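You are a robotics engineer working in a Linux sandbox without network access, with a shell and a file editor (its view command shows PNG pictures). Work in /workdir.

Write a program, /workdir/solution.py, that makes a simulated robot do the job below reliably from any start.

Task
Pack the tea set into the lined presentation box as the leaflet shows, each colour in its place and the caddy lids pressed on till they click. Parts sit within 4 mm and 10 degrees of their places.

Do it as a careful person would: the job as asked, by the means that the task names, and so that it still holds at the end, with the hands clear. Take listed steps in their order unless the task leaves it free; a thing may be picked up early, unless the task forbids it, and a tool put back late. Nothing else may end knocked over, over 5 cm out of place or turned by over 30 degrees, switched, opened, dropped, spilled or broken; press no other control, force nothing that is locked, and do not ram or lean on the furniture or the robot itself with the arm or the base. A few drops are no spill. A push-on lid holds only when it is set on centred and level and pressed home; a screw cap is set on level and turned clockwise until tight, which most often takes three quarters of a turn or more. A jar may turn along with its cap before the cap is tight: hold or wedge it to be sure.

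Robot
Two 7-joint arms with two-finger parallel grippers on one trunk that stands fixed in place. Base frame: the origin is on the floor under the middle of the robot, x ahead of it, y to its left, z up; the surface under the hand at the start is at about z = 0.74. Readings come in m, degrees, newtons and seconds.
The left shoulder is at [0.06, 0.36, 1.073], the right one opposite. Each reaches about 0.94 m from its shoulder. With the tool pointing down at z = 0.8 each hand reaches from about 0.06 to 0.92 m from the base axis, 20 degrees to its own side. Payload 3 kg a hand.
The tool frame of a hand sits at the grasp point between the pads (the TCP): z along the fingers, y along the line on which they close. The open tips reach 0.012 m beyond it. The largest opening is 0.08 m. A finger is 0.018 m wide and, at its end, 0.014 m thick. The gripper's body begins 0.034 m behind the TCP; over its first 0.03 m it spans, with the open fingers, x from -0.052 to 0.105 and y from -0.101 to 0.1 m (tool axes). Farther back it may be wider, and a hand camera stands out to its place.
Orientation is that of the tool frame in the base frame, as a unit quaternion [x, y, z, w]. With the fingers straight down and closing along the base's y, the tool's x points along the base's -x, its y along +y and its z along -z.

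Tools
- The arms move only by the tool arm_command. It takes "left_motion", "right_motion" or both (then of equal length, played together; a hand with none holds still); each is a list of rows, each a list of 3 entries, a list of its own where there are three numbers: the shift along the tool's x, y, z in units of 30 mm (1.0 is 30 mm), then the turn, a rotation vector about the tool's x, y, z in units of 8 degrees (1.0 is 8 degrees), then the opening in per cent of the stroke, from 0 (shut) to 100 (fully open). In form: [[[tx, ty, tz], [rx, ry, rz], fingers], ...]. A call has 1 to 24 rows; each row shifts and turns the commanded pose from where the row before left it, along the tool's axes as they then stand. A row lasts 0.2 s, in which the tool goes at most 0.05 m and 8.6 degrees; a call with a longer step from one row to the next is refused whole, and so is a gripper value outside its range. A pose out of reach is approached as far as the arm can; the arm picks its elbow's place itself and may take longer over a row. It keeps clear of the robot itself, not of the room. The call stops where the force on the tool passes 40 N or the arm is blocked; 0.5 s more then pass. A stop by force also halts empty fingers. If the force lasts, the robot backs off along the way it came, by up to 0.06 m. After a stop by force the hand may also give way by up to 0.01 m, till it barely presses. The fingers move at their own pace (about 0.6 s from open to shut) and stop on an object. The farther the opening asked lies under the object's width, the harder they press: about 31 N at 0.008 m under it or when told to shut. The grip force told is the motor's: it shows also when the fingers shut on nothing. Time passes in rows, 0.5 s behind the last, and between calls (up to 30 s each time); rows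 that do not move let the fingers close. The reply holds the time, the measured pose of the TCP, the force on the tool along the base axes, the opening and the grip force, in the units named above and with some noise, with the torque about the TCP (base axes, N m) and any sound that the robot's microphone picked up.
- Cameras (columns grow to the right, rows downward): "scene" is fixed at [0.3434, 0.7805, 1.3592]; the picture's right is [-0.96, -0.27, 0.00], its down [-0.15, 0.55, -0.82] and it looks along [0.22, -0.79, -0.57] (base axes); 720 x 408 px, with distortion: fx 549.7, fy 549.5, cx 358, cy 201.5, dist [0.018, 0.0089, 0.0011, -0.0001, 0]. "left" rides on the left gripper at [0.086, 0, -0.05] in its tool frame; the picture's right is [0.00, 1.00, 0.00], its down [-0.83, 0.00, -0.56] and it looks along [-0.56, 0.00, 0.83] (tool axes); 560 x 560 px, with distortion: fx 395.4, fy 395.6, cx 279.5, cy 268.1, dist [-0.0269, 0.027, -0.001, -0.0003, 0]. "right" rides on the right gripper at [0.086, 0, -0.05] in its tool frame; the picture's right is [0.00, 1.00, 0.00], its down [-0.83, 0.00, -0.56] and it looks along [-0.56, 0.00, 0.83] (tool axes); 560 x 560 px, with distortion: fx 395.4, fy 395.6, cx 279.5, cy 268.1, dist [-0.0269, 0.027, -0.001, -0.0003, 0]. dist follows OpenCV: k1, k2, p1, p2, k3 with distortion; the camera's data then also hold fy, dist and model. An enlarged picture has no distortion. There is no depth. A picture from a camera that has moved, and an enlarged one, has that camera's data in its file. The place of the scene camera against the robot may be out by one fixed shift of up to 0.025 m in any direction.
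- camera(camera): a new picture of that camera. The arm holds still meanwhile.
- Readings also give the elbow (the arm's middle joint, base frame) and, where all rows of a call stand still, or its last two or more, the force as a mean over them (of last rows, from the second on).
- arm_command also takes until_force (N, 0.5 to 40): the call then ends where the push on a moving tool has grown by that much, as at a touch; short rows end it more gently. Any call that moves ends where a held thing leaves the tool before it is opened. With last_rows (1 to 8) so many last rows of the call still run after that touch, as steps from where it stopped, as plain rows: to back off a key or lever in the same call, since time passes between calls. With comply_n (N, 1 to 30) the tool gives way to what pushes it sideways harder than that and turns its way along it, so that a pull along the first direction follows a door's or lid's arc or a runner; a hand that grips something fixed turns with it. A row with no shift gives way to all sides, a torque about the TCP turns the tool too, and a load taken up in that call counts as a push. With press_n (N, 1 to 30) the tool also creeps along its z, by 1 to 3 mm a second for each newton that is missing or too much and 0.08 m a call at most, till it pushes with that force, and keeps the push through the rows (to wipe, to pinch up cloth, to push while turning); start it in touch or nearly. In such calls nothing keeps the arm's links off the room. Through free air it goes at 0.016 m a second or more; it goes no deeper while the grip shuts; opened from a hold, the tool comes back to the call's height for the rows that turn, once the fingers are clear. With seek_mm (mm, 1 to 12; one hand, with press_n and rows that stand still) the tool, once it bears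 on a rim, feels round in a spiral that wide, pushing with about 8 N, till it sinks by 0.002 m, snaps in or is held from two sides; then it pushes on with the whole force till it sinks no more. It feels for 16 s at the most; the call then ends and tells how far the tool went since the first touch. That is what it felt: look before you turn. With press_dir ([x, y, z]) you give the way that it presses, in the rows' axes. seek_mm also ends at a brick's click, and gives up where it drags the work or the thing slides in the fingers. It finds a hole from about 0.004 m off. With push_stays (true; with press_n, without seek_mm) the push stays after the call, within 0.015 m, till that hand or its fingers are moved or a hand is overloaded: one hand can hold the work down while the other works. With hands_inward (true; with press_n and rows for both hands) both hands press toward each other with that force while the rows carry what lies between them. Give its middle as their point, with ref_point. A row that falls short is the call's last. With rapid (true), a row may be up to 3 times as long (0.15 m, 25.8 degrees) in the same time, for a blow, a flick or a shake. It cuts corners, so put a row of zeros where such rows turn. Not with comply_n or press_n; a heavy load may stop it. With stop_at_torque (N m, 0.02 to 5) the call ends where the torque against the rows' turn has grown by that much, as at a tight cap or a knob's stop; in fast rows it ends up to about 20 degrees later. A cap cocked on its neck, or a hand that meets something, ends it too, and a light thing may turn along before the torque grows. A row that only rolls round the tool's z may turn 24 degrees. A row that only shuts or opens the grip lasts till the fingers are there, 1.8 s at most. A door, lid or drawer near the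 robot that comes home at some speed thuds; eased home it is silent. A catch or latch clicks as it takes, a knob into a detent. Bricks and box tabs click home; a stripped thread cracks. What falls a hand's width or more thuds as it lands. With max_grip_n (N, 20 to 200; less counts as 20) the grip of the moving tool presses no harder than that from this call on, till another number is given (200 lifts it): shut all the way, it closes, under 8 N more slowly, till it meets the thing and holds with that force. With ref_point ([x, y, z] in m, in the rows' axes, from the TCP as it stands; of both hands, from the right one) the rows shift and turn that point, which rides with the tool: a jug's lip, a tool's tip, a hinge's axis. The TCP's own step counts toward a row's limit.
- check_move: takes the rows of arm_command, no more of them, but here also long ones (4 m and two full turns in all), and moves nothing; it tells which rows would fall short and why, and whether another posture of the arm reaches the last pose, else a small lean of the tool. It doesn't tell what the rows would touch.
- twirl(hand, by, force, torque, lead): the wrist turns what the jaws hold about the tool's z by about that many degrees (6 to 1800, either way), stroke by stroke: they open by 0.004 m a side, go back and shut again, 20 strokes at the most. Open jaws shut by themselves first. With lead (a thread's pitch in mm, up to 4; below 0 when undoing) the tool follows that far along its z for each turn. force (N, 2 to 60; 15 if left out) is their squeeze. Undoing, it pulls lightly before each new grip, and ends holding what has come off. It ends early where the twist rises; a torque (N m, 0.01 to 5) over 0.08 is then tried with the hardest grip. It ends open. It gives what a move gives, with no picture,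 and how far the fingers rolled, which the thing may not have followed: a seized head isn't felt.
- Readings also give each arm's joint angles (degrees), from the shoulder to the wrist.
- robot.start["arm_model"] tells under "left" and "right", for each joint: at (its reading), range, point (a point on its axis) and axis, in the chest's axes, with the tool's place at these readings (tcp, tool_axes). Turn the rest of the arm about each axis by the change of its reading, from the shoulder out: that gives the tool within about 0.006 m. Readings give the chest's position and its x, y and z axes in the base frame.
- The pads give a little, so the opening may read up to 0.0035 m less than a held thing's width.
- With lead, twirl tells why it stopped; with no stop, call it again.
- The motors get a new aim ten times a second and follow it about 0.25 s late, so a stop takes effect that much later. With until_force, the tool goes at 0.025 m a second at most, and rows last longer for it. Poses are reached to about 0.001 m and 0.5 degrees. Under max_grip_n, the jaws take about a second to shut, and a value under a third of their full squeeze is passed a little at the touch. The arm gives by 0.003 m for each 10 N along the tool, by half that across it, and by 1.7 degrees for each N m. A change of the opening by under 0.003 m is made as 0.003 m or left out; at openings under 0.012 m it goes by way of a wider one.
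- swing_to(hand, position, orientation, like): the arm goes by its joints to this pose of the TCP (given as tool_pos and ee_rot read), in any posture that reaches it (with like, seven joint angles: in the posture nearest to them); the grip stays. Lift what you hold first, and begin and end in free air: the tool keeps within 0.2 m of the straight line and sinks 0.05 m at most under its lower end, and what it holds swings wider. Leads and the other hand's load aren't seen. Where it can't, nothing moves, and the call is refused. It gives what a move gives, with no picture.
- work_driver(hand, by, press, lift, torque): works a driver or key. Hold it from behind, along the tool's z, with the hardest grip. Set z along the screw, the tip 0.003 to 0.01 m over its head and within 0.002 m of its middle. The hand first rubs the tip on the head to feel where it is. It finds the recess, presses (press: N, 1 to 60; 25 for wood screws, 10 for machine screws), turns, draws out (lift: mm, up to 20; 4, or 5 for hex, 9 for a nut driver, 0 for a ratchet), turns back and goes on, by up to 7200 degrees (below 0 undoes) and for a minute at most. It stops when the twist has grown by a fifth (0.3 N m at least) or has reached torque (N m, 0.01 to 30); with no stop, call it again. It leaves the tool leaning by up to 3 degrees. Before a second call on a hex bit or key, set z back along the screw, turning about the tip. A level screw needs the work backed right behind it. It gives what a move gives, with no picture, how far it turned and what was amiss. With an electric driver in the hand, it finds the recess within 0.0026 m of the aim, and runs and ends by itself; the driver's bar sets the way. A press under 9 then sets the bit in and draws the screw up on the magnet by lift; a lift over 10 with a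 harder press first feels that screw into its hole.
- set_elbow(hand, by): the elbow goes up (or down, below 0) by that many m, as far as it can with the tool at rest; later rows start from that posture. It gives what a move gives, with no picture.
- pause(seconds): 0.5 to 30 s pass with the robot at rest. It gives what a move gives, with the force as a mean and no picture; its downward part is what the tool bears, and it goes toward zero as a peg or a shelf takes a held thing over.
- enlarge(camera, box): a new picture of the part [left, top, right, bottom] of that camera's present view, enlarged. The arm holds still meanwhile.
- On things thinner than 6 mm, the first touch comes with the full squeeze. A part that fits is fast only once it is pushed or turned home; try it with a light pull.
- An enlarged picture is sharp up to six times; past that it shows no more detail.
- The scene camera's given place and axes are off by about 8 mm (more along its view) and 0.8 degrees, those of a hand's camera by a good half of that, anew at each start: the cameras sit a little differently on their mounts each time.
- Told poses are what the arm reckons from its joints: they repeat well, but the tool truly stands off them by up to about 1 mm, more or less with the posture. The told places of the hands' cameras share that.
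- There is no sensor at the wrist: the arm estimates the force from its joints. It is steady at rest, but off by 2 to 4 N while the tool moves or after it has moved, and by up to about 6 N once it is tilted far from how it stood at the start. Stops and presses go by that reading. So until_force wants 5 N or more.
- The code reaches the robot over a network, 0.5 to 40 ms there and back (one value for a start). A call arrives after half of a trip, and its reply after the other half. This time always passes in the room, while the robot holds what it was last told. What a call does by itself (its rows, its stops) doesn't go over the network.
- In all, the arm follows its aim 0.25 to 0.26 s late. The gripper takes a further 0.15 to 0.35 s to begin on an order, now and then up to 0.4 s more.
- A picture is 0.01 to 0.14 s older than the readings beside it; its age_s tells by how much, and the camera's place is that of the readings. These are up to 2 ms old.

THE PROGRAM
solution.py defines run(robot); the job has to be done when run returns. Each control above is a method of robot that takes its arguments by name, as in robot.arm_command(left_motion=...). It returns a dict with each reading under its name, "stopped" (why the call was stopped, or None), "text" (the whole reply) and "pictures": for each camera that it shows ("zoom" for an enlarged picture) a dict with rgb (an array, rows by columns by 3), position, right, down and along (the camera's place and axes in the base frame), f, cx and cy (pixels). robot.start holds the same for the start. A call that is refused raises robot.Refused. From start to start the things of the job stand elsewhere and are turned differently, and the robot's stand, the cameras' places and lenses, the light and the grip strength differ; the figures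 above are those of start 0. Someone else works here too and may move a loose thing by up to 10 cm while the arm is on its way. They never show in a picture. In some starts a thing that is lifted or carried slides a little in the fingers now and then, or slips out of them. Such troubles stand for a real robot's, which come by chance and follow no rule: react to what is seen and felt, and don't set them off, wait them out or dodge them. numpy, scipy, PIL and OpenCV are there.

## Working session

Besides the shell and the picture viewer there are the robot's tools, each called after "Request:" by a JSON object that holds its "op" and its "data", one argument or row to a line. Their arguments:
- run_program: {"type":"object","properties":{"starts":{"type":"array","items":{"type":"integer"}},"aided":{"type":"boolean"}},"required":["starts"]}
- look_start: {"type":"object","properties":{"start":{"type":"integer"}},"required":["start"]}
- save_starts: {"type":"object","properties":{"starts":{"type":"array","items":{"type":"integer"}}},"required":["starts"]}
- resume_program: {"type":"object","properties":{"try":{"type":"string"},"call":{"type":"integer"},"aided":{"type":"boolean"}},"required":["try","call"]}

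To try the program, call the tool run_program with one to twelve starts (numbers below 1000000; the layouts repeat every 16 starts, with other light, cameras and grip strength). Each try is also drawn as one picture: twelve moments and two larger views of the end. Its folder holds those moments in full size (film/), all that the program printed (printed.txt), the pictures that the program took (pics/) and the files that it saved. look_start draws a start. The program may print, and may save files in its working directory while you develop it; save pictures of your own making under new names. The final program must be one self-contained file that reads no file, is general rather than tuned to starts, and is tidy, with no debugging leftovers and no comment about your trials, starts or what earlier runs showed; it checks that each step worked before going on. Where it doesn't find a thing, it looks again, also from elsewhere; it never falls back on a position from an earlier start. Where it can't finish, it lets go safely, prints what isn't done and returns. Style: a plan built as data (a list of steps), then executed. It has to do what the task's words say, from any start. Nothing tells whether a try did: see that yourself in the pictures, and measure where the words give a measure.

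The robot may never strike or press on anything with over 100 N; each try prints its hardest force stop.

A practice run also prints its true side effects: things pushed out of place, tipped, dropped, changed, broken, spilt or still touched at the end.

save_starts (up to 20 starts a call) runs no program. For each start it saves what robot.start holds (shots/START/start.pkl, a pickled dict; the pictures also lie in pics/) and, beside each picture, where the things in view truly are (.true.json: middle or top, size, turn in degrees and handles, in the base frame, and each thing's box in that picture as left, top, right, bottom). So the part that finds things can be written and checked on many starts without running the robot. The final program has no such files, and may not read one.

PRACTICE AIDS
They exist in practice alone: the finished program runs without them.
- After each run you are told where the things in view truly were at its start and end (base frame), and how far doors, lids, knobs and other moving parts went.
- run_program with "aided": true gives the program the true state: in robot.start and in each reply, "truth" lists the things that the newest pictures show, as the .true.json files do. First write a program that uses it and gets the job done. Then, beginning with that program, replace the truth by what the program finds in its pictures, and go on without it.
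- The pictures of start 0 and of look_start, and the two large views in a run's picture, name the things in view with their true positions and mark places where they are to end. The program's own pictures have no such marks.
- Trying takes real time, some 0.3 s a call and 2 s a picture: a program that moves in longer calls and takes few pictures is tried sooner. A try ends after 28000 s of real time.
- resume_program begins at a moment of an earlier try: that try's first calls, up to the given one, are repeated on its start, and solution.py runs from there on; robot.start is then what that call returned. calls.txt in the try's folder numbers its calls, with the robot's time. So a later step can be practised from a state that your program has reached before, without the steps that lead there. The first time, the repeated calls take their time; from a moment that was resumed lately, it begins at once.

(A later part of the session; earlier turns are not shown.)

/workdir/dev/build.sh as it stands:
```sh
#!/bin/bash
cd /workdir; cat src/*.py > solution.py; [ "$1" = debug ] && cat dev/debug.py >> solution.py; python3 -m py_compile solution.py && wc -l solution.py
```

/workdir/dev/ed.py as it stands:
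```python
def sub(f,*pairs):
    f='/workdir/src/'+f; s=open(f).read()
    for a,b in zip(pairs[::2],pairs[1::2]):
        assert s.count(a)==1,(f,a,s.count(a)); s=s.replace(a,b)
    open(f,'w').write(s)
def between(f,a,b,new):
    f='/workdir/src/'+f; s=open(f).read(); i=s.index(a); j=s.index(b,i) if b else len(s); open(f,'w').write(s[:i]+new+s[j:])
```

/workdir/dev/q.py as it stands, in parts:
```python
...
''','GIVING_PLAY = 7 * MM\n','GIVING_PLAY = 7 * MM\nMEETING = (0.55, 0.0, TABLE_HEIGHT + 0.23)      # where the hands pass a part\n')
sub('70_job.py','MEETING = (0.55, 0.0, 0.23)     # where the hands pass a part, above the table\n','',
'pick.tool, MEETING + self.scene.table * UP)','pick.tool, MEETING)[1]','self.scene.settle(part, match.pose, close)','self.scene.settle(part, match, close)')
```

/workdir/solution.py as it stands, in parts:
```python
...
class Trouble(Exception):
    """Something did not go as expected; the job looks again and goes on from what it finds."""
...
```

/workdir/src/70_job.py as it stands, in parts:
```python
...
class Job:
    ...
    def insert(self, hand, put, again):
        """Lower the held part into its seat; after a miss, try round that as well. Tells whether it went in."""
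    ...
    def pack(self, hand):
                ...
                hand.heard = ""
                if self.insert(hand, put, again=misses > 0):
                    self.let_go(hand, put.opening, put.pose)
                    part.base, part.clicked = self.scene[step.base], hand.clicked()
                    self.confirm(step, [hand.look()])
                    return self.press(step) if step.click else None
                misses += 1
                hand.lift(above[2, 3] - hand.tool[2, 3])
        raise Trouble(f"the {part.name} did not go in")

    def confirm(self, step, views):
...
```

```bash
cd /workdir; cat src/00_head.py; cat src/30_scene.py
```

```text
"""Packs the tea set into its lined presentation box, step by step as the leaflet shows."""

import contextlib
import copy
import functools
import itertools
from collections import namedtuple

import cv2
import numpy as np
from scipy.ndimage import gaussian_filter1d
from scipy.optimize import linear_sum_assignment
from scipy.spatial import cKDTree
from scipy.spatial.transform import Rotation

MM = 0.001
UP = np.array([0.0, 0.0, 1.0])
DOWN = np.diag([-1.0, 1.0, -1.0])       # the tool with its fingers down, closing along the base's y

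# The gripper's body, its camera and the wrist, as boxes (lowest corner, highest corner) in the tool's frame
HAND_BOXES = np.array([
    [[-20, -101, -107], [20, 101, -34]], [[-32, -55, -107], [32, 55, -70]], [[-52, -17, -77], [-20, 17, -40]],
    [[73, -14, -80], [110, 14, -42]], [[20, -6, -100], [80, 6, -70]], [[-70, -70, -280], [70, 70, -107]]]) * MM


# ---------------------------------------------------------------------------
# Geometry: poses are 4 x 4 matrices, angles are in degrees
# ---------------------------------------------------------------------------

def unit(vectors):
    return vectors / np.maximum(np.linalg.norm(vectors, axis=-1, keepdims=True), 1e-12)


def dot(a, b):
    return (a * b).sum(-1)


def wrap(angle):
    return (angle + 180) % 360 - 180


def frame(rotation, position):
    rotation, position = np.asarray(rotation, float), np.asarray(position, float)
    pose = np.zeros(np.broadcast_shapes(rotation.shape[:-2], position.shape[:-1]) + (4, 4))
    pose[..., :3, :3], pose[..., :3, 3], pose[..., 3, 3] = rotation, position, 1
    return pose


def turn_matrix(vectors):
    """Rotation matrices of rotation vectors that are given in degrees."""
    vectors = np.asarray(vectors, float)
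    return Rotation.from_rotvec(np.radians(vectors.reshape(-1, 3))).as_matrix().reshape(vectors.shape + (3,))


def level(x, y, z, yaw=0.0):
    return frame(turn_matrix(np.multiply.outer(yaw, UP)), [x, y, z])


def inverse(pose):
    back = np.swapaxes(pose[..., :3, :3], -1, -2)
    return frame(back, -(back @ pose[..., :3, 3:])[..., 0])


def apply(pose, points):
    return points @ pose[:3, :3].T + pose[:3, 3]


def twisted(pose, twist, pivot):
    """The pose shifted by twist[:3] and turned about the pivot by twist[3:] (radians)."""
    turn = Rotation.from_rotvec(twist[3:]).as_matrix()
    return frame(turn, pivot + twist[:3] - turn @ pivot) @ pose


def raised(pose, height, way=UP):
    return frame(np.eye(3), np.multiply.outer(height, way)) @ pose


def backed(tool, distance):
    """The tool drawn back along its fingers."""
    return tool @ level(0, 0, -distance)


def yaw_of(pose):
    return np.degrees(np.arctan2(pose[..., 1, 0], pose[..., 0, 0]))


def lean_of(pose):
    return np.degrees(np.arccos(np.clip(pose[..., 2, 2], -1, 1)))


def alike(poses, pose, distance, angle):
    change = inverse(pose) @ poses
    cosine = (np.trace(change[..., :3, :3], axis1=-2, axis2=-1) - 1) / 2
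    return (np.linalg.norm(change[..., :3, 3], axis=-1) < distance) & (cosine > np.cos(np.radians(angle)))


def attitude(angles):
    """The tool's rotation for (yaw, pitch, roll); a positive pitch swings the fingers away from the camera."""
    yaw, pitch, roll = np.moveaxis(np.asarray(angles, float), -1, 0)
    return turn_matrix(np.multiply.outer(yaw, UP)) @ turn_matrix(np.stack([roll, -pitch, 0 * yaw], -1)) @ DOWN


def angles_of(rotation):
    """The inverse of attitude(), with the yaw between -180 and 180."""
    turn = rotation @ DOWN
    yaw = np.degrees(np.arctan2(turn[..., 1, 0] - turn[..., 0, 1], turn[..., 0, 0] + turn[..., 1, 1]))
    swing = turn_matrix(np.multiply.outer(-yaw, UP)) @ turn
    swing = np.degrees(Rotation.from_matrix(swing.reshape(-1, 3, 3)).as_rotvec()).reshape(yaw.shape + (3,))
    return np.stack([yaw, -swing[..., 1], swing[..., 0]], -1)


def bounds(points):
    return np.array([points.min(0), points.max(0)])


def corners(box, margin=0.0):
    """The eight corners of a box that is given as (lowest corner, highest corner)."""
    return np.array(list(itertools.product(*zip(box[0] - margin, box[1] + margin))))


def finger_boxes(width):
    """Both fingers at this opening, as boxes in the tool's frame."""
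    one = np.array([[[-9, 0, -8], [9, 14.5, 12]], [[-10, 1, -15], [10, 20, -8]], [[-11, 6, -34], [11, 27, -15]]]) * MM
    one[:, :, 1] += width / 2
    other = one.copy()
    other[:, :, 1] = -one[:, ::-1, 1]
    return np.vstack([one, other])


def gaps(points, tools, boxes, limit):
    """For each tool pose, the least gap between the points and boxes that ride with it, up to a limit."""
    def within(columns, low, high):
        return columns[:, ((columns > low[:, None]) & (columns < high[:, None])).all(0)]

    least = np.full(len(tools), limit)
    if not len(tools):
        return least
    back, boxes = tools[:, :3, :3].transpose(0, 2, 1), np.asarray(boxes)
    halves, middles = (boxes[:, 1] - boxes[:, 0]) / 2, boxes.mean(1) @ back + tools[:, None, :3, 3]
    extents = (halves + limit) @ np.abs(back)
    lows, highs = (middles - extents).min(0), (middles + extents).max(0)
    nearby = within(np.ascontiguousarray(points.T), lows.min(0), highs.max(0))
    for k, half in enumerate(halves):
        near = within(nearby, lows[k], highs[k])
        for first in range(0, near.shape[1], 1000):
            local = back @ near[:, first:first + 1000] - back @ middles[:, k, :, None]
            least = np.minimum(least, (np.abs(local) - half[:, None]).max(1).min(1))
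    return least


def box_gaps(boxes, poses, others):
    """For each pose, the least gap between boxes that stand still and others that ride with the pose."""
    def shadows(axes, boxes):
        return axes @ boxes.mean(1).T, np.abs(axes) @ (boxes[:, 1] - boxes[:, 0]).T / 2

    sides = poses[:, :3, :3].transpose(0, 2, 1)
    axes = unit(np.hstack([0 * sides + np.eye(3), sides, *(np.cross(sides, axis) for axis in np.eye(3))]))
    (middles, halves), (far_middles, far_halves) = shadows(axes, boxes), shadows(axes @ poses[:, :3, :3], others)
    apart = np.abs(middles[..., None] - (far_middles + axes @ poses[:, :3, 3:])[:, :, None])
    return (apart - halves[..., None] - far_halves[:, :, None]).max(1).min((1, 2))


def crowding(gap):
    """The price of working with so small a gap."""
    return np.interp(gap / MM, [1.5, 2.5, 4, 7], [5, 2.2, 0.7, 0], left=np.inf)


# ---------------------------------------------------------------------------
# The scene: where everything is
# ---------------------------------------------------------------------------

TABLE_HEIGHT = 0.74
WORK_AREA = (0.28, -0.56), (1.02, 0.50)
SIDE_TABLE = (0.2, -0.11, -0.28)
RACK_FLOOR = 5 * MM
RISE = [0, 0, 2 * MM, 0, 0, 0]
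TILTED = 7
# Ways in which a part may rest on the rim of its seat: (mm too high, roll)
PERCHES, COCKED = [(3, 0), (7, 0), (11, 0)], [(7, -16), (7, 16)]


class Trouble(Exception):
    """Something did not go as expected; the job looks again and goes on from what it finds."""


class Thing:
    def __init__(self, name, sort, colour=None):
        self.name, self.kind, self.shape, self.colour = name, sort, sort.shape, colour
        self.pose = None        # where it was last seen
        self.lost = True        # it is not there any more, or has not been seen yet
        self.held = False
        self.base = None        # the thing in or on which it sits, once it is packed
        self.clicked = False

    @property
    def place(self):
        return self.pose[:3, 3]

    @property
    def middle(self):
        return apply(self.pose, self.shape.height / 2 * UP)

    @property
    def fallen(self):
        return lean_of(self.pose) > TILTED

    def skin(self):
        return apply(self.pose, self.shape.skin)


def colour_error(found, expected):
    """About 1 where a colour is too far off to be the expected one."""
    error = np.linalg.norm((found - expected) / [0.6, 0.2 + 0.25 * abs(expected[1]), 0.17])
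    return error if np.isfinite(error) else 9.0


def best_turn(sort, pose, views, lead=0.0):
    """The pose turned about its own axis so that the part's marks show best, if that is better by the lead."""
    if not sort.marks or not views:
        return pose
    turns = np.arange(0, 360, 3 if isinstance(sort.shape, Round) else 180)
    poses, answer = pose @ level(0, 0, 0, turns), np.zeros(len(turns))
    shares = np.array([1 / np.linalg.norm(view.origin - pose[:3, 3]) for view in views])
    for (points, weights), (view, share) in itertools.product(sort.marks, zip(views, shares / shares.sum())):
< truncated lines 273-351 >
        """Fit a thing near a pose, or turned round there if its marks say so. Another part's colour scores nothing."""
        pose = thing.pose if pose is None else pose
        views = [self.clear_view(view, thing, pose) for view in views if view.covers(pose, thing.shape.span)]
        match = fit(thing.shape, pose, views, freedom, floor=self.floor(thing, pose))
        lead, margin = (0.1, -0.04) if thing.kind is PITCHER or thing.kind is POT_LID else (0, 0.02)
        turned = best_turn(thing.kind, match.pose, views, lead)
        if abs(wrap(yaw_of(turned) - yaw_of(match.pose))) > 5:
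            other = fit(thing.shape, turned, views, freedom, floor=self.floor(thing, pose))
            match = other if other.score > match.score + margin else match
        return match._replace(score=0.0) if match.seen and self.mistaken(thing, match.pose, views) else match

    def mistaken(self, thing, pose, views):
        """Whether the views show another part's colour at this pose."""
        if not thing.colour:
            return False
        found = tint(views, apply(pose, thing.kind.paint))
        errors = [colour_error(found, other.colour) for other in self.parts.values() if other.kind is thing.kind]
        return colour_error(found, thing.colour) > 1.3 and min(errors) < 0.6

    def remeasure(self, thing, views):
        """Measure a loose part again. Tells whether it was there."""
        if thing.fallen:
            floor = self.floor(thing, thing.pose)
            match = fit(thing.shape, thing.pose, views, on_table(3 * MM, 5), thing.middle, floor)
        else:
            match = self.measure(thing, views, standing(thing.kind, 4 * MM))
        thing.lost = match.score < 0.5 or match.seen < 0.25
        if not thing.lost:
            self.move(thing, match.pose)
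        return not thing.lost

    def measure_box(self, views):
        """Measure the box again, ever farther from where it was. Tells whether it may still be there."""
        pose = raised(self.box.pose, self.table - self.box.place[2])
        for shift in np.array([2, 6, 14]) * MM:
            match = self.measure(self.box, views, on_table(shift, 250 * shift) + [RISE], pose)
            if match.score > 0.8:
                break
        if match.score > 0.8 and match.seen > 0.08:
            self.move(self.box, match.pose)
        return match.score > 0.8 or match.seen < 0.08

    def measure_held(self, thing, view, hold):
        """A held part's pose in the tool's frame, or None. It may have slid down between the pads, and swung."""
        pose, pivot, across = view.tool @ hold, view.tool[:3, 3], view.tool[:3, 1]
        ahead = unit(np.cross(across, UP))
        slips = np.array([np.r_[MM * ahead, 0, 0, 0], np.r_[MM * np.cross(across, ahead), 0, 0, 0],
                          np.r_[0, 0, 0, np.radians(across)]])
        spin = [np.r_[0, 0, 0, pose[:3, 2]] * (0.06 if isinstance(thing.shape, Round) else 0.02)]
        play = [np.r_[1.2 * MM * across, 0, 0, 0]] + (spin if thing.kind.turns else [])

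        def best_of(starts, leeway=2.2):
            matches = [fit(thing.shape, twisted(pose, np.dot(start, slips), pivot), [view], [*leeway * slips, *play],
                           pivot) for start in itertools.product(*starts)]
            return max(matches, key=lambda match: match.score)

        best = best_of([[0], [0], [0]], leeway=0.7)
        for doubt, margin, starts in ((0.93, 0.06, [[0], range(0, 19, 3), [0]]),
                                      (0.72, 0.12, [(-4, 0, 4), range(0, 17, 4), range(-20, 21, 5)])):
            if best.score < doubt and (slid := best_of(starts)).score > best.score + margin:
                best = slid
        return inverse(view.tool) @ best.pose if best.score > 0.55 else None

    def sits_right(self, step, views):
        """Whether the views show a packed part at its seat; None if they leave that open."""
        part, seat = self[step.part], self.seat(step)
        start, freedom = level(*seat[:3, 3], yaw_of(part.pose)), standing(part.kind, 3 * MM)
        roll, pitch = ([np.r_[0, 0, 0, np.radians(6) * axis]] for axis in start[:3, :2].T)
        tilts, perches = pitch if part.kind is SCOOP else pitch + roll, PERCHES
        if part.kind is COASTER:    # the slot holds its foot, but lets it lean
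            freedom, tilts, perches = on_table(MM, 1) + pitch, roll, PERCHES + COCKED
        match = self.measure(part, views, freedom, start)
        for height, angle in perches if match.score < 0.9 else ():
            perch = raised(start, height * MM) @ about_middle(part.shape, [angle, 0, 0])
            higher = self.measure(part, views, freedom + [RISE] + tilts, perch)
            if higher.score > match.score + 0.1 and higher.pose[2, 3] > seat[2, 3]:
                match = higher
        if match.seen < 0.2:
            return None
        if match.score < 0.45:
            return False
        self.move(part, match.pose)
        off = inverse(seat) @ match.pose
        middle = apply(off, part.shape.height / 2 * UP)
        turn = min((abs(wrap(yaw_of(off) - turn)) for turn in part.kind.turns or ()), default=0)
        play = (3.2 if step.base == "box" else 5) * MM      # a vessel has some play of its own
        if np.linalg.norm(middle[:2]) > play or off[2, 3] > 3 * MM or turn > (16 if part.kind is POT_LID else 8):
            return False
        return match.score > 0.62 or None

    def review(self, views):
        """Measure the box again, and those loose parts that the views should show."""
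        if not self.measure_box(views):
            self.move(self.box, self.find_box(views).pose)
        for thing in self.known():
            if thing.colour and not thing.base and self.measure(thing, views, standing(thing.kind, MM)).seen > 0.7:
                self.remeasure(thing, views)

    def settle(self, part, match, views):
        """Note where a lost part has turned up. If it seems to stand on a known level, or to lie on one, it does."""
        pose = right_way_up(match.pose[None], part.kind.spins, UP)[0]
        middle, lowest = apply(pose, part.shape.height / 2 * UP), apply(pose, part.shape.hull)[:, 2].min()
        if part.pose is None:       # it has been taken for clutter so far
            self.clutter = self.clutter[np.linalg.norm((self.clutter - middle)[:, :2], axis=1) > part.shape.span + 0.02]
        levels = (Case.FLOOR, Case.LINING) if self.over_box(middle) else (0, RACK_FLOOR)[:1 + (part.kind is COASTER)]
        ground = min(self.table + np.array(levels), key=lambda height: abs(height - lowest))
        if abs(lowest - ground) < 4 * MM:
            pose = raised(pose, max(0, ground - lowest))
            upright = self.measure(part, views, standing(part.kind, 2 * MM), level(*middle[:2], ground, yaw_of(pose)))
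            if lean_of(pose) < 2 * TILTED and upright.score > match.score - 0.1:
                pose = upright.pose
        self.move(part, pose)

    # -- searching

    def find_box(self, views):
        chart = Chart(*WORK_AREA, 4 * MM)
        field = edge_field(views, chart, self.table + Case.LINING)
        poses = propose(BOX.shape, field, chart, self.table, 3, np.arange(0, 360, 4))
        matches = [fit(BOX.shape, pose, views, on_table(8 * MM, 2)) for pose in poses]
        best = max(matches, key=lambda match: match.score * min(match.seen, 1), default=None)
        if not best or best.score < 0.2:
            raise Trouble("the box was not found")
        return best

    def find_leaflet(self, views):
        chart = Chart(*WORK_AREA, 4 * MM)
        poses = propose(LEAFLET.shape, edge_field(views, chart, self.table + 5 * MM), chart, self.table, 12,
                        np.arange(-40, 41, 2))
        freedom = [[8 * MM, 0, 0, 0, 0, 0], [0, 60 * MM, 0, 0, 0, 0], [0, 0, 0, 0, 0, 0.025]]
        matches = [fit(LEAFLET.shape, pose, views, freedom) for pose in poses]
        best = max(matches, key=lambda match: match.score * min(match.seen, 1), default=None)
        if best and best.score > 0.55:
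            self.move(self.leaflet, fit(LEAFLET.shape, best.pose, views, on_table(12 * MM, 0.5)).pose)

    def sightings(self, sort, views, chart, fields, foot):
        """Matches of one kind of part standing at this height, each with its colour."""
        top = round(foot + sort.shape.plan[0][0, 2], 3)
        if top not in fields:
            fields[top] = edge_field(views, chart, top)
        yaws = np.arange(0, 180, 4) if isinstance(sort.shape, Angular) else [0]
        for pose in propose(sort.shape, fields[top], chart, foot, 28 if sort is CUP else 14, yaws):
            in_box = self.over_box(pose[:3, 3])
            if in_box != (foot > self.table + RACK_FLOOR + MM):
                continue
            pose = best_turn(sort, pose, views)
            match = fit(sort.shape, pose, views, standing(sort, 2.5 * MM), floor=in_box * (self.table + Case.LINING))
            if match.score > (0.68 if in_box else 0.5) and match.seen > 0.45:
                yield match, tint(views, apply(match.pose, sort.paint))

    def search(self, things, views, area, in_box=False):
        """Share the best sightings out among lost parts: one spot each, the nearer to where it was, the better."""
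        chart, fields, offers = Chart(*area, 1.5 * MM), {}, []
        for sort in {id(thing.kind): thing.kind for thing in things}.values():
            feet = (Case.FLOOR, Case.LINING) if in_box else (0, RACK_FLOOR) if sort is COASTER else (0,)
            for foot in feet:
                for match, colour in self.sightings(sort, views, chart, fields, self.table + foot):
                    offers += [(thing, match, colour) for thing in things if thing.kind is sort]
        spots, best = [], {}
        for thing, match, colour in offers:
            place = match.pose[:3, 3]
            if colour_error(colour, thing.colour) > 1 or any(
                    overlap(other, place) for other in self.known() if other.colour):
                continue
            away = np.linalg.norm((place - (self.box if thing.pose is None else thing).place)[:2])
            worth = 1 + match.score - 0.3 * colour_error(colour, thing.colour) - 2 * away * (thing.kind is CUP)
            spot = next((k for k, other in enumerate(spots) if np.linalg.norm(other - place[:2]) < 14 * MM), len(spots))
            if spot == len(spots):
                spots.append(place[:2])
            key = things.index(thing), spot
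            if worth > best.get(key, (0,))[0]:
                best[key] = worth, match.pose
        table = np.zeros((len(things), len(spots)))
        for key, (worth, _) in best.items():
            table[key] = worth
        return [(things[key[0]], best[key][1]) for key in zip(*linear_sum_assignment(-table)) if key in best]

    def find_rack(self):
        """The rack lies under the coasters."""
        poses = [thing.pose for thing in self.known() if thing.kind is COASTER]
        if poses:
            self.move(self.rack, level(*np.mean(poses, 0)[:2, 3], self.table, yaw_of(poses[0])))

    def take_stock(self, views):
        """Calibrate each camera on the box, then find the leaflet, the parts and whatever else stands about."""
        groups = [[view for view in views if view.eye is eye] for eye in dict.fromkeys(view.eye for view in views)]
        poses = []
        for group in groups:
            match = calibrate(group, BOX.shape, self.find_box(group).pose, 0.01)
            if match.score < 0.7:
                raise Trouble("the box was not found")
            poses.append(match.pose)
        if abs(np.mean(poses, 0)[2, 3] - self.table) > 3 * MM:
            self.table = np.mean(poses, 0)[2, 3]
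        for group, pose in zip(groups, poses):
            self.move(self.box, calibrate(group, BOX.shape, raised(pose, self.table - pose[2, 3]), 0).pose)
            self.learn_wood(group)
        self.find_leaflet(views)
        for part, pose in self.search(list(self.parts.values()), views, WORK_AREA):
            self.move(part, pose)
        self.find_rack()
        self.carve(views)

    def learn_wood(self, views):
        """The table's colour in one camera's pictures."""
        grid = np.stack(np.meshgrid(np.arange(0.33, 0.85, 0.02), np.arange(-0.36, 0.38, 0.02), self.table), -1)
        grid = grid.reshape(-1, 3)[~self.over_box(grid.reshape(-1, 3), 0.03)]
        views[0].eye.wood = np.median(np.vstack([colours(view, grid) for view in views]), 0)

    def carve(self, views):
        """Outline whatever else stands about: the space through which no view sees a bare table top."""
        chart = Chart(np.array(WORK_AREA[0]) - 0.06, np.array(WORK_AREA[1]) + 0.04, 6 * MM)
        cells = chart.places(*np.indices(chart.shape))
        explained = cKDTree(self.obstacles()[:, :2]).query(cells, distance_upper_bound=0.02)[0] < 13 * MM
        heights, cross = self.table + np.arange(0, 0.2, 0.012), cv2.getStructuringElement(cv2.MORPH_CROSS, (3, 3))
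        bare = np.array([np.any([bare_tops(view, chart, height) for view in views], 0) for height in heights])
        unknown = np.uint8(~explained & ~bare[:2, 0])
        solid = np.any([cv2.morphologyEx(layer, cv2.MORPH_OPEN, cross) for layer in unknown], 0)
        self.taken = cells[solid]
        solid &= ~verge(solid)
        footprint, layers = cv2.dilate(np.uint8(solid), cross) > 0, []
        for height, (wood, grey) in zip(heights, bare):
            borne = cv2.dilate(np.uint8(solid), cross, iterations=2) > 0
            solid = borne & footprint & ~wood & ~(grey & (cells[..., 1] > 0))
            wide = cv2.dilate(np.uint8(solid), cross)
            shell = cells[wide > cv2.erode(wide, cross)]
            layers.append(np.c_[shell, np.full(len(shell), height + 6 * MM)])
        self.clutter = np.vstack(layers)


def bare_tops(view, chart, height):
    """Where on a level plane a view sees through to the wooden table, and where to the grey one on its left."""
    flat, seen = view.flatten(chart, height)
    hue = np.log((flat + 8) / (view.eye.wood + 8)) @ OPPONENT
    glare = (flat[..., 0] > 235) & (flat[..., 2] < flat[..., 0] - 25) & (flat[..., 1] > 190)
    return (seen & (glare | (np.abs(hue) < [0.9, 0.07, 0.11]).all(2)),
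            seen & (np.abs(hue - SIDE_TABLE) < [0.25, 0.05, 0.07]).all(2))


def verge(solid):
    """The strip of a chart just beyond the table's near and left edges, where nothing stands."""
    rows, columns = np.indices(solid.shape)
    near, left = np.argmax(solid.mean(1) < 0.6), solid.shape[1] - np.argmax(solid.mean(0)[::-1] < 0.6)
    return (rows < near + 2) | ((columns >= left - 2) & (columns < left + 6))


def standing(sort, shift):
    """The freedom of a part that stands upright."""
    return on_table(shift, 15 if sort is TEAPOT else 5 if sort.turns else 0)


def overlap(thing, place):
    """Whether a sighting at this place is just the known thing."""
    return np.linalg.norm((thing.place - place)[:2]) < (12 if thing.kind is COASTER else 20) * MM
```

```bash
cd /workdir; python3 - <<'E'
import sys
sys.path.insert(0,'dev')
from ed import *
sub('70_job.py', '''        raise Trouble(f"the {part.name} did not go in")
''', '''        raise Trouble(f"the {part.name} " + ("did not go in" if misses else "has to be taken anew"))
''')
E
dev/build.sh; python3 dev/lint.py; wc solution.py; grep -n -i "debug\|start[0-9]\|trial\|open(\|pickle\|truth\|TODO" solution.py; grep -n "#" solution.py | grep -v "^.*# ---" | cut -c1-170
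```

```text
2392 solution.py
unused local patches total
unused local patches count
unused local patches total
unused local patches count
unused def run
unused arg outline eye
word 716 """Total evidence of an edge for each column of trial offsets, which may be out by the blur."""
word 774 trials = amounts[:, None] + steps
word 775 amounts, span = trials[:, (support * (1 - 0.04 * (trials ** 2).sum(0))).argmax()], span / 2
  2392  15452 126944 solution.py
716:        """Total evidence of an edge for each column of trial offsets, which may be out by the blur."""
774:        trials = amounts[:, None] + steps
775:        amounts, span = trials[:, (support * (1 - 0.04 * (trials ** 2).sum(0))).argmax()], span / 2
18:DOWN = np.diag([-1.0, 1.0, -1.0])       # the tool with its fingers down, closing along the base's y
20:# The gripper's body, its camera and the wrist, as boxes (lowest corner, highest corner) in the tool's frame
27:# Geometry: poses are 4 x 4 matrices, angles are in degrees
169:# Shapes: outline(eye) gives the edges that a camera sees, plan those that are searched for from above,
170:# and skin the points that the hand has to keep off. A shape's origin is the middle of its foot.
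371:# The tea set: what each part looks like, where it may be held, and where it belongs
374:# shape:  its geometry;  paint: points that show its colour
375:# marks:  (points, weights for red, green and blue) that answer most when the part's turn is guessed right
376:# grasps: the ways to hold it, cheapest first;  clasps(): the ways for when it has fallen
377:# turns:  the turns at which it looks the same, or None if it is round;  spins: its poses with another side up alike
380:# tools: tool poses in the part's frame, each with its price;  holds: the part's pose in the tool's frame once gripped
381:# plays: how much wider than the part the fingers may open;  rough grasps only serve to fetch a part nearer
551:# Colours as tint() gives them.
563:# A part goes onto its base with its foot at seat = (x, y, z in mm, turn). It first can touch the base `entry` mm above
564:# that, and may be let go `slack` mm above it. Steps of one stage may be taken in any order.
592:# Pictures
882:# The scene: where everything is
891:# Ways in which a part may rest on the rim of its seat: (mm too high, roll)
902:        self.pose = None        # where it was last seen
903:        self.lost = True        # it is not there any more, or has not been seen yet
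905:        self.base = None        # the thing in or on which it sits, once it is packed
952:        self.clutter = np.zeros((0, 3))     # the rough outline of whatever else stands about
953:        self.taken = np.zeros((0, 2))       # places that are not bare table
983:    # -- measuring a thing whose place is roughly known
1086:        if part.kind is COASTER:    # the slot holds its foot, but lets it lean
1102:        play = (3.2 if step.base == "box" else 5) * MM      # a vessel has some play of its own
1119:        if part.pose is None:       # it has been taken for clutter so far
1130:    # -- searching
1274:# Finding a part that has been moved or has fallen, however it lies
1414:# Reach and room: which poses a hand can take, and how it gets from one to another.
1415:# A stance is a tool pose as (x, y, z, yaw, pitch, roll), with the yaw counted the way the wrist has to turn.
1542:            if price < best_price:      # near its ends the way can't be clearer of the clutter than they are
1574:# Choosing the next move
1577:# A pick is a way to take a part up; if it isn't direct, the part is set down on the table to be taken anew.
1578:# The hand comes to it from above, or else from the given way.
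1580:# A put is a way to set the held part down at a pose; it is let go `drop` above that.
1584:HOVER = 70 * MM         # a part is looked at from this far off its grasp
1586:MEETING = (0.55, 0.0, TABLE_HEIGHT + 0.23)      # where the hands pass a part
1597:        self.failed = []        # tool poses at which a part could not be taken
1753:        trail = [[0, 0, -0.1], [0, 0, 0]]       # stretches a box over the way on which its hand comes or leaves
1836:# A hand: its moves, its grip and its camera
1843:# grasps: the family of grasps that holds the part;  hold: the part's pose in the tool's frame
1999:# The job
2002:# Each hand's views of the table: (x, y toward its own side, distance, yaw, elevation)
2006:# Views of one place: (yaw, elevation)
2008:# Shifts at which to try a part that catches on the rim of its seat, in mm: (ahead, aside) as the hand sees it
2011:POISE = 28 * MM         # a held part and its seat are looked at this far above where the two first touch
2023:    # -- getting about and looking
2095:    # -- taking a part up
2158:    # -- setting it down
2286:    # -- working through the plan
```

```bash
cd /workdir; sed -i 's/column of trial offsets/column of offsets/; s/trials = amounts/probes = amounts/; s/trials\[:, (support \* (1 - 0.04 \* (trials/probes[:, (support * (1 - 0.04 * (probes/' src/20_vision.py; grep -n "trials\|probes" src/20_vision.py; sed -n 165,200p src/20_vision.py
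```

```text
184:        probes = amounts[:, None] + steps
185:        amounts, span = probes[:, (support * (1 - 0.04 * (probes ** 2).sum(0))).argmax()], span / 2
    """Move a shape till its outline lies on the pictures' edges.

    freedom holds the twists by which the pose may be off, each as large as it is likely to get.
    The match tells which share of the outline found an edge, and how many whole outlines, and points, were in view.
    """
    freedom = np.array(freedom, float)
    pivot = pose[:3, 3] if pivot is None else pivot
    reach = np.linalg.norm(freedom[:, :3], axis=1).max() + shape.span * np.linalg.norm(freedom[:, 3:], axis=1).max()
    amounts, span, blur = np.zeros(len(freedom)), 1.0, np.inf
    while blur > 0.6:
        groups = outlines(shape, twisted(pose, amounts @ freedom, pivot), views, 1.2 * span * reach, floor)
        if not groups:
            return Match(pose)
        slopes = [edges.slopes(freedom, pivot) for edges in groups]
        effect = span * np.sqrt((np.vstack(slopes) ** 2).mean(0))
        counts = np.ceil(np.clip(effect / 0.6, 1, (3000 ** (1 / len(freedom)) - 1) / 2)).astype(int)
        steps = np.stack(np.meshgrid(*[np.linspace(-span, span, 2 * n + 1) for n in counts])).reshape(len(freedom), -1)
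        blur = np.linalg.norm(effect / counts) / 3.5
        support = sum(edges.support(slope @ steps, blur) for edges, slope in zip(groups, slopes))
        probes = amounts[:, None] + steps
        amounts, span = probes[:, (support * (1 - 0.04 * (probes ** 2).sum(0))).argmax()], span / 2
    for spread in (2.0, 1.5, 1.0, None):
        moved = twisted(pose, amounts @ freedom, pivot)
        groups = outlines(shape, moved, views, 0, floor)
        if not groups:
            return Match(pose)
        offsets, trust = np.hstack([edges.nearest(spread or 1.0) for edges in groups])
        if spread is None:
            hits = trust * np.exp(-(offsets / 1.5) ** 4)
            return Match(moved, hits.mean(), sum(edges.share for edges in groups), len(hits))
        slope = np.vstack([edges.slopes(freedom, pivot) for edges in groups])
        amounts = amounts + robust_step(slope, offsets, trust, 0.5 * spread, amounts)


def robust_step(slope, offsets, trust, scale, amounts):
    """Least squares that discounts outliers and holds the amounts near zero where the edges say little."""
```

```bash
cd /workdir; dev/build.sh; python3 dev/lint.py; python3 -c "import solution"; cp -r src src_bak_c15; md5sum solution.py
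```

```text
2392 solution.py
unused local patches total
unused local patches count
unused local patches total
unused local patches count
unused def run
unused arg outline eye
8e995317806ee1f93f82f16ec017dfb9  solution.py
```

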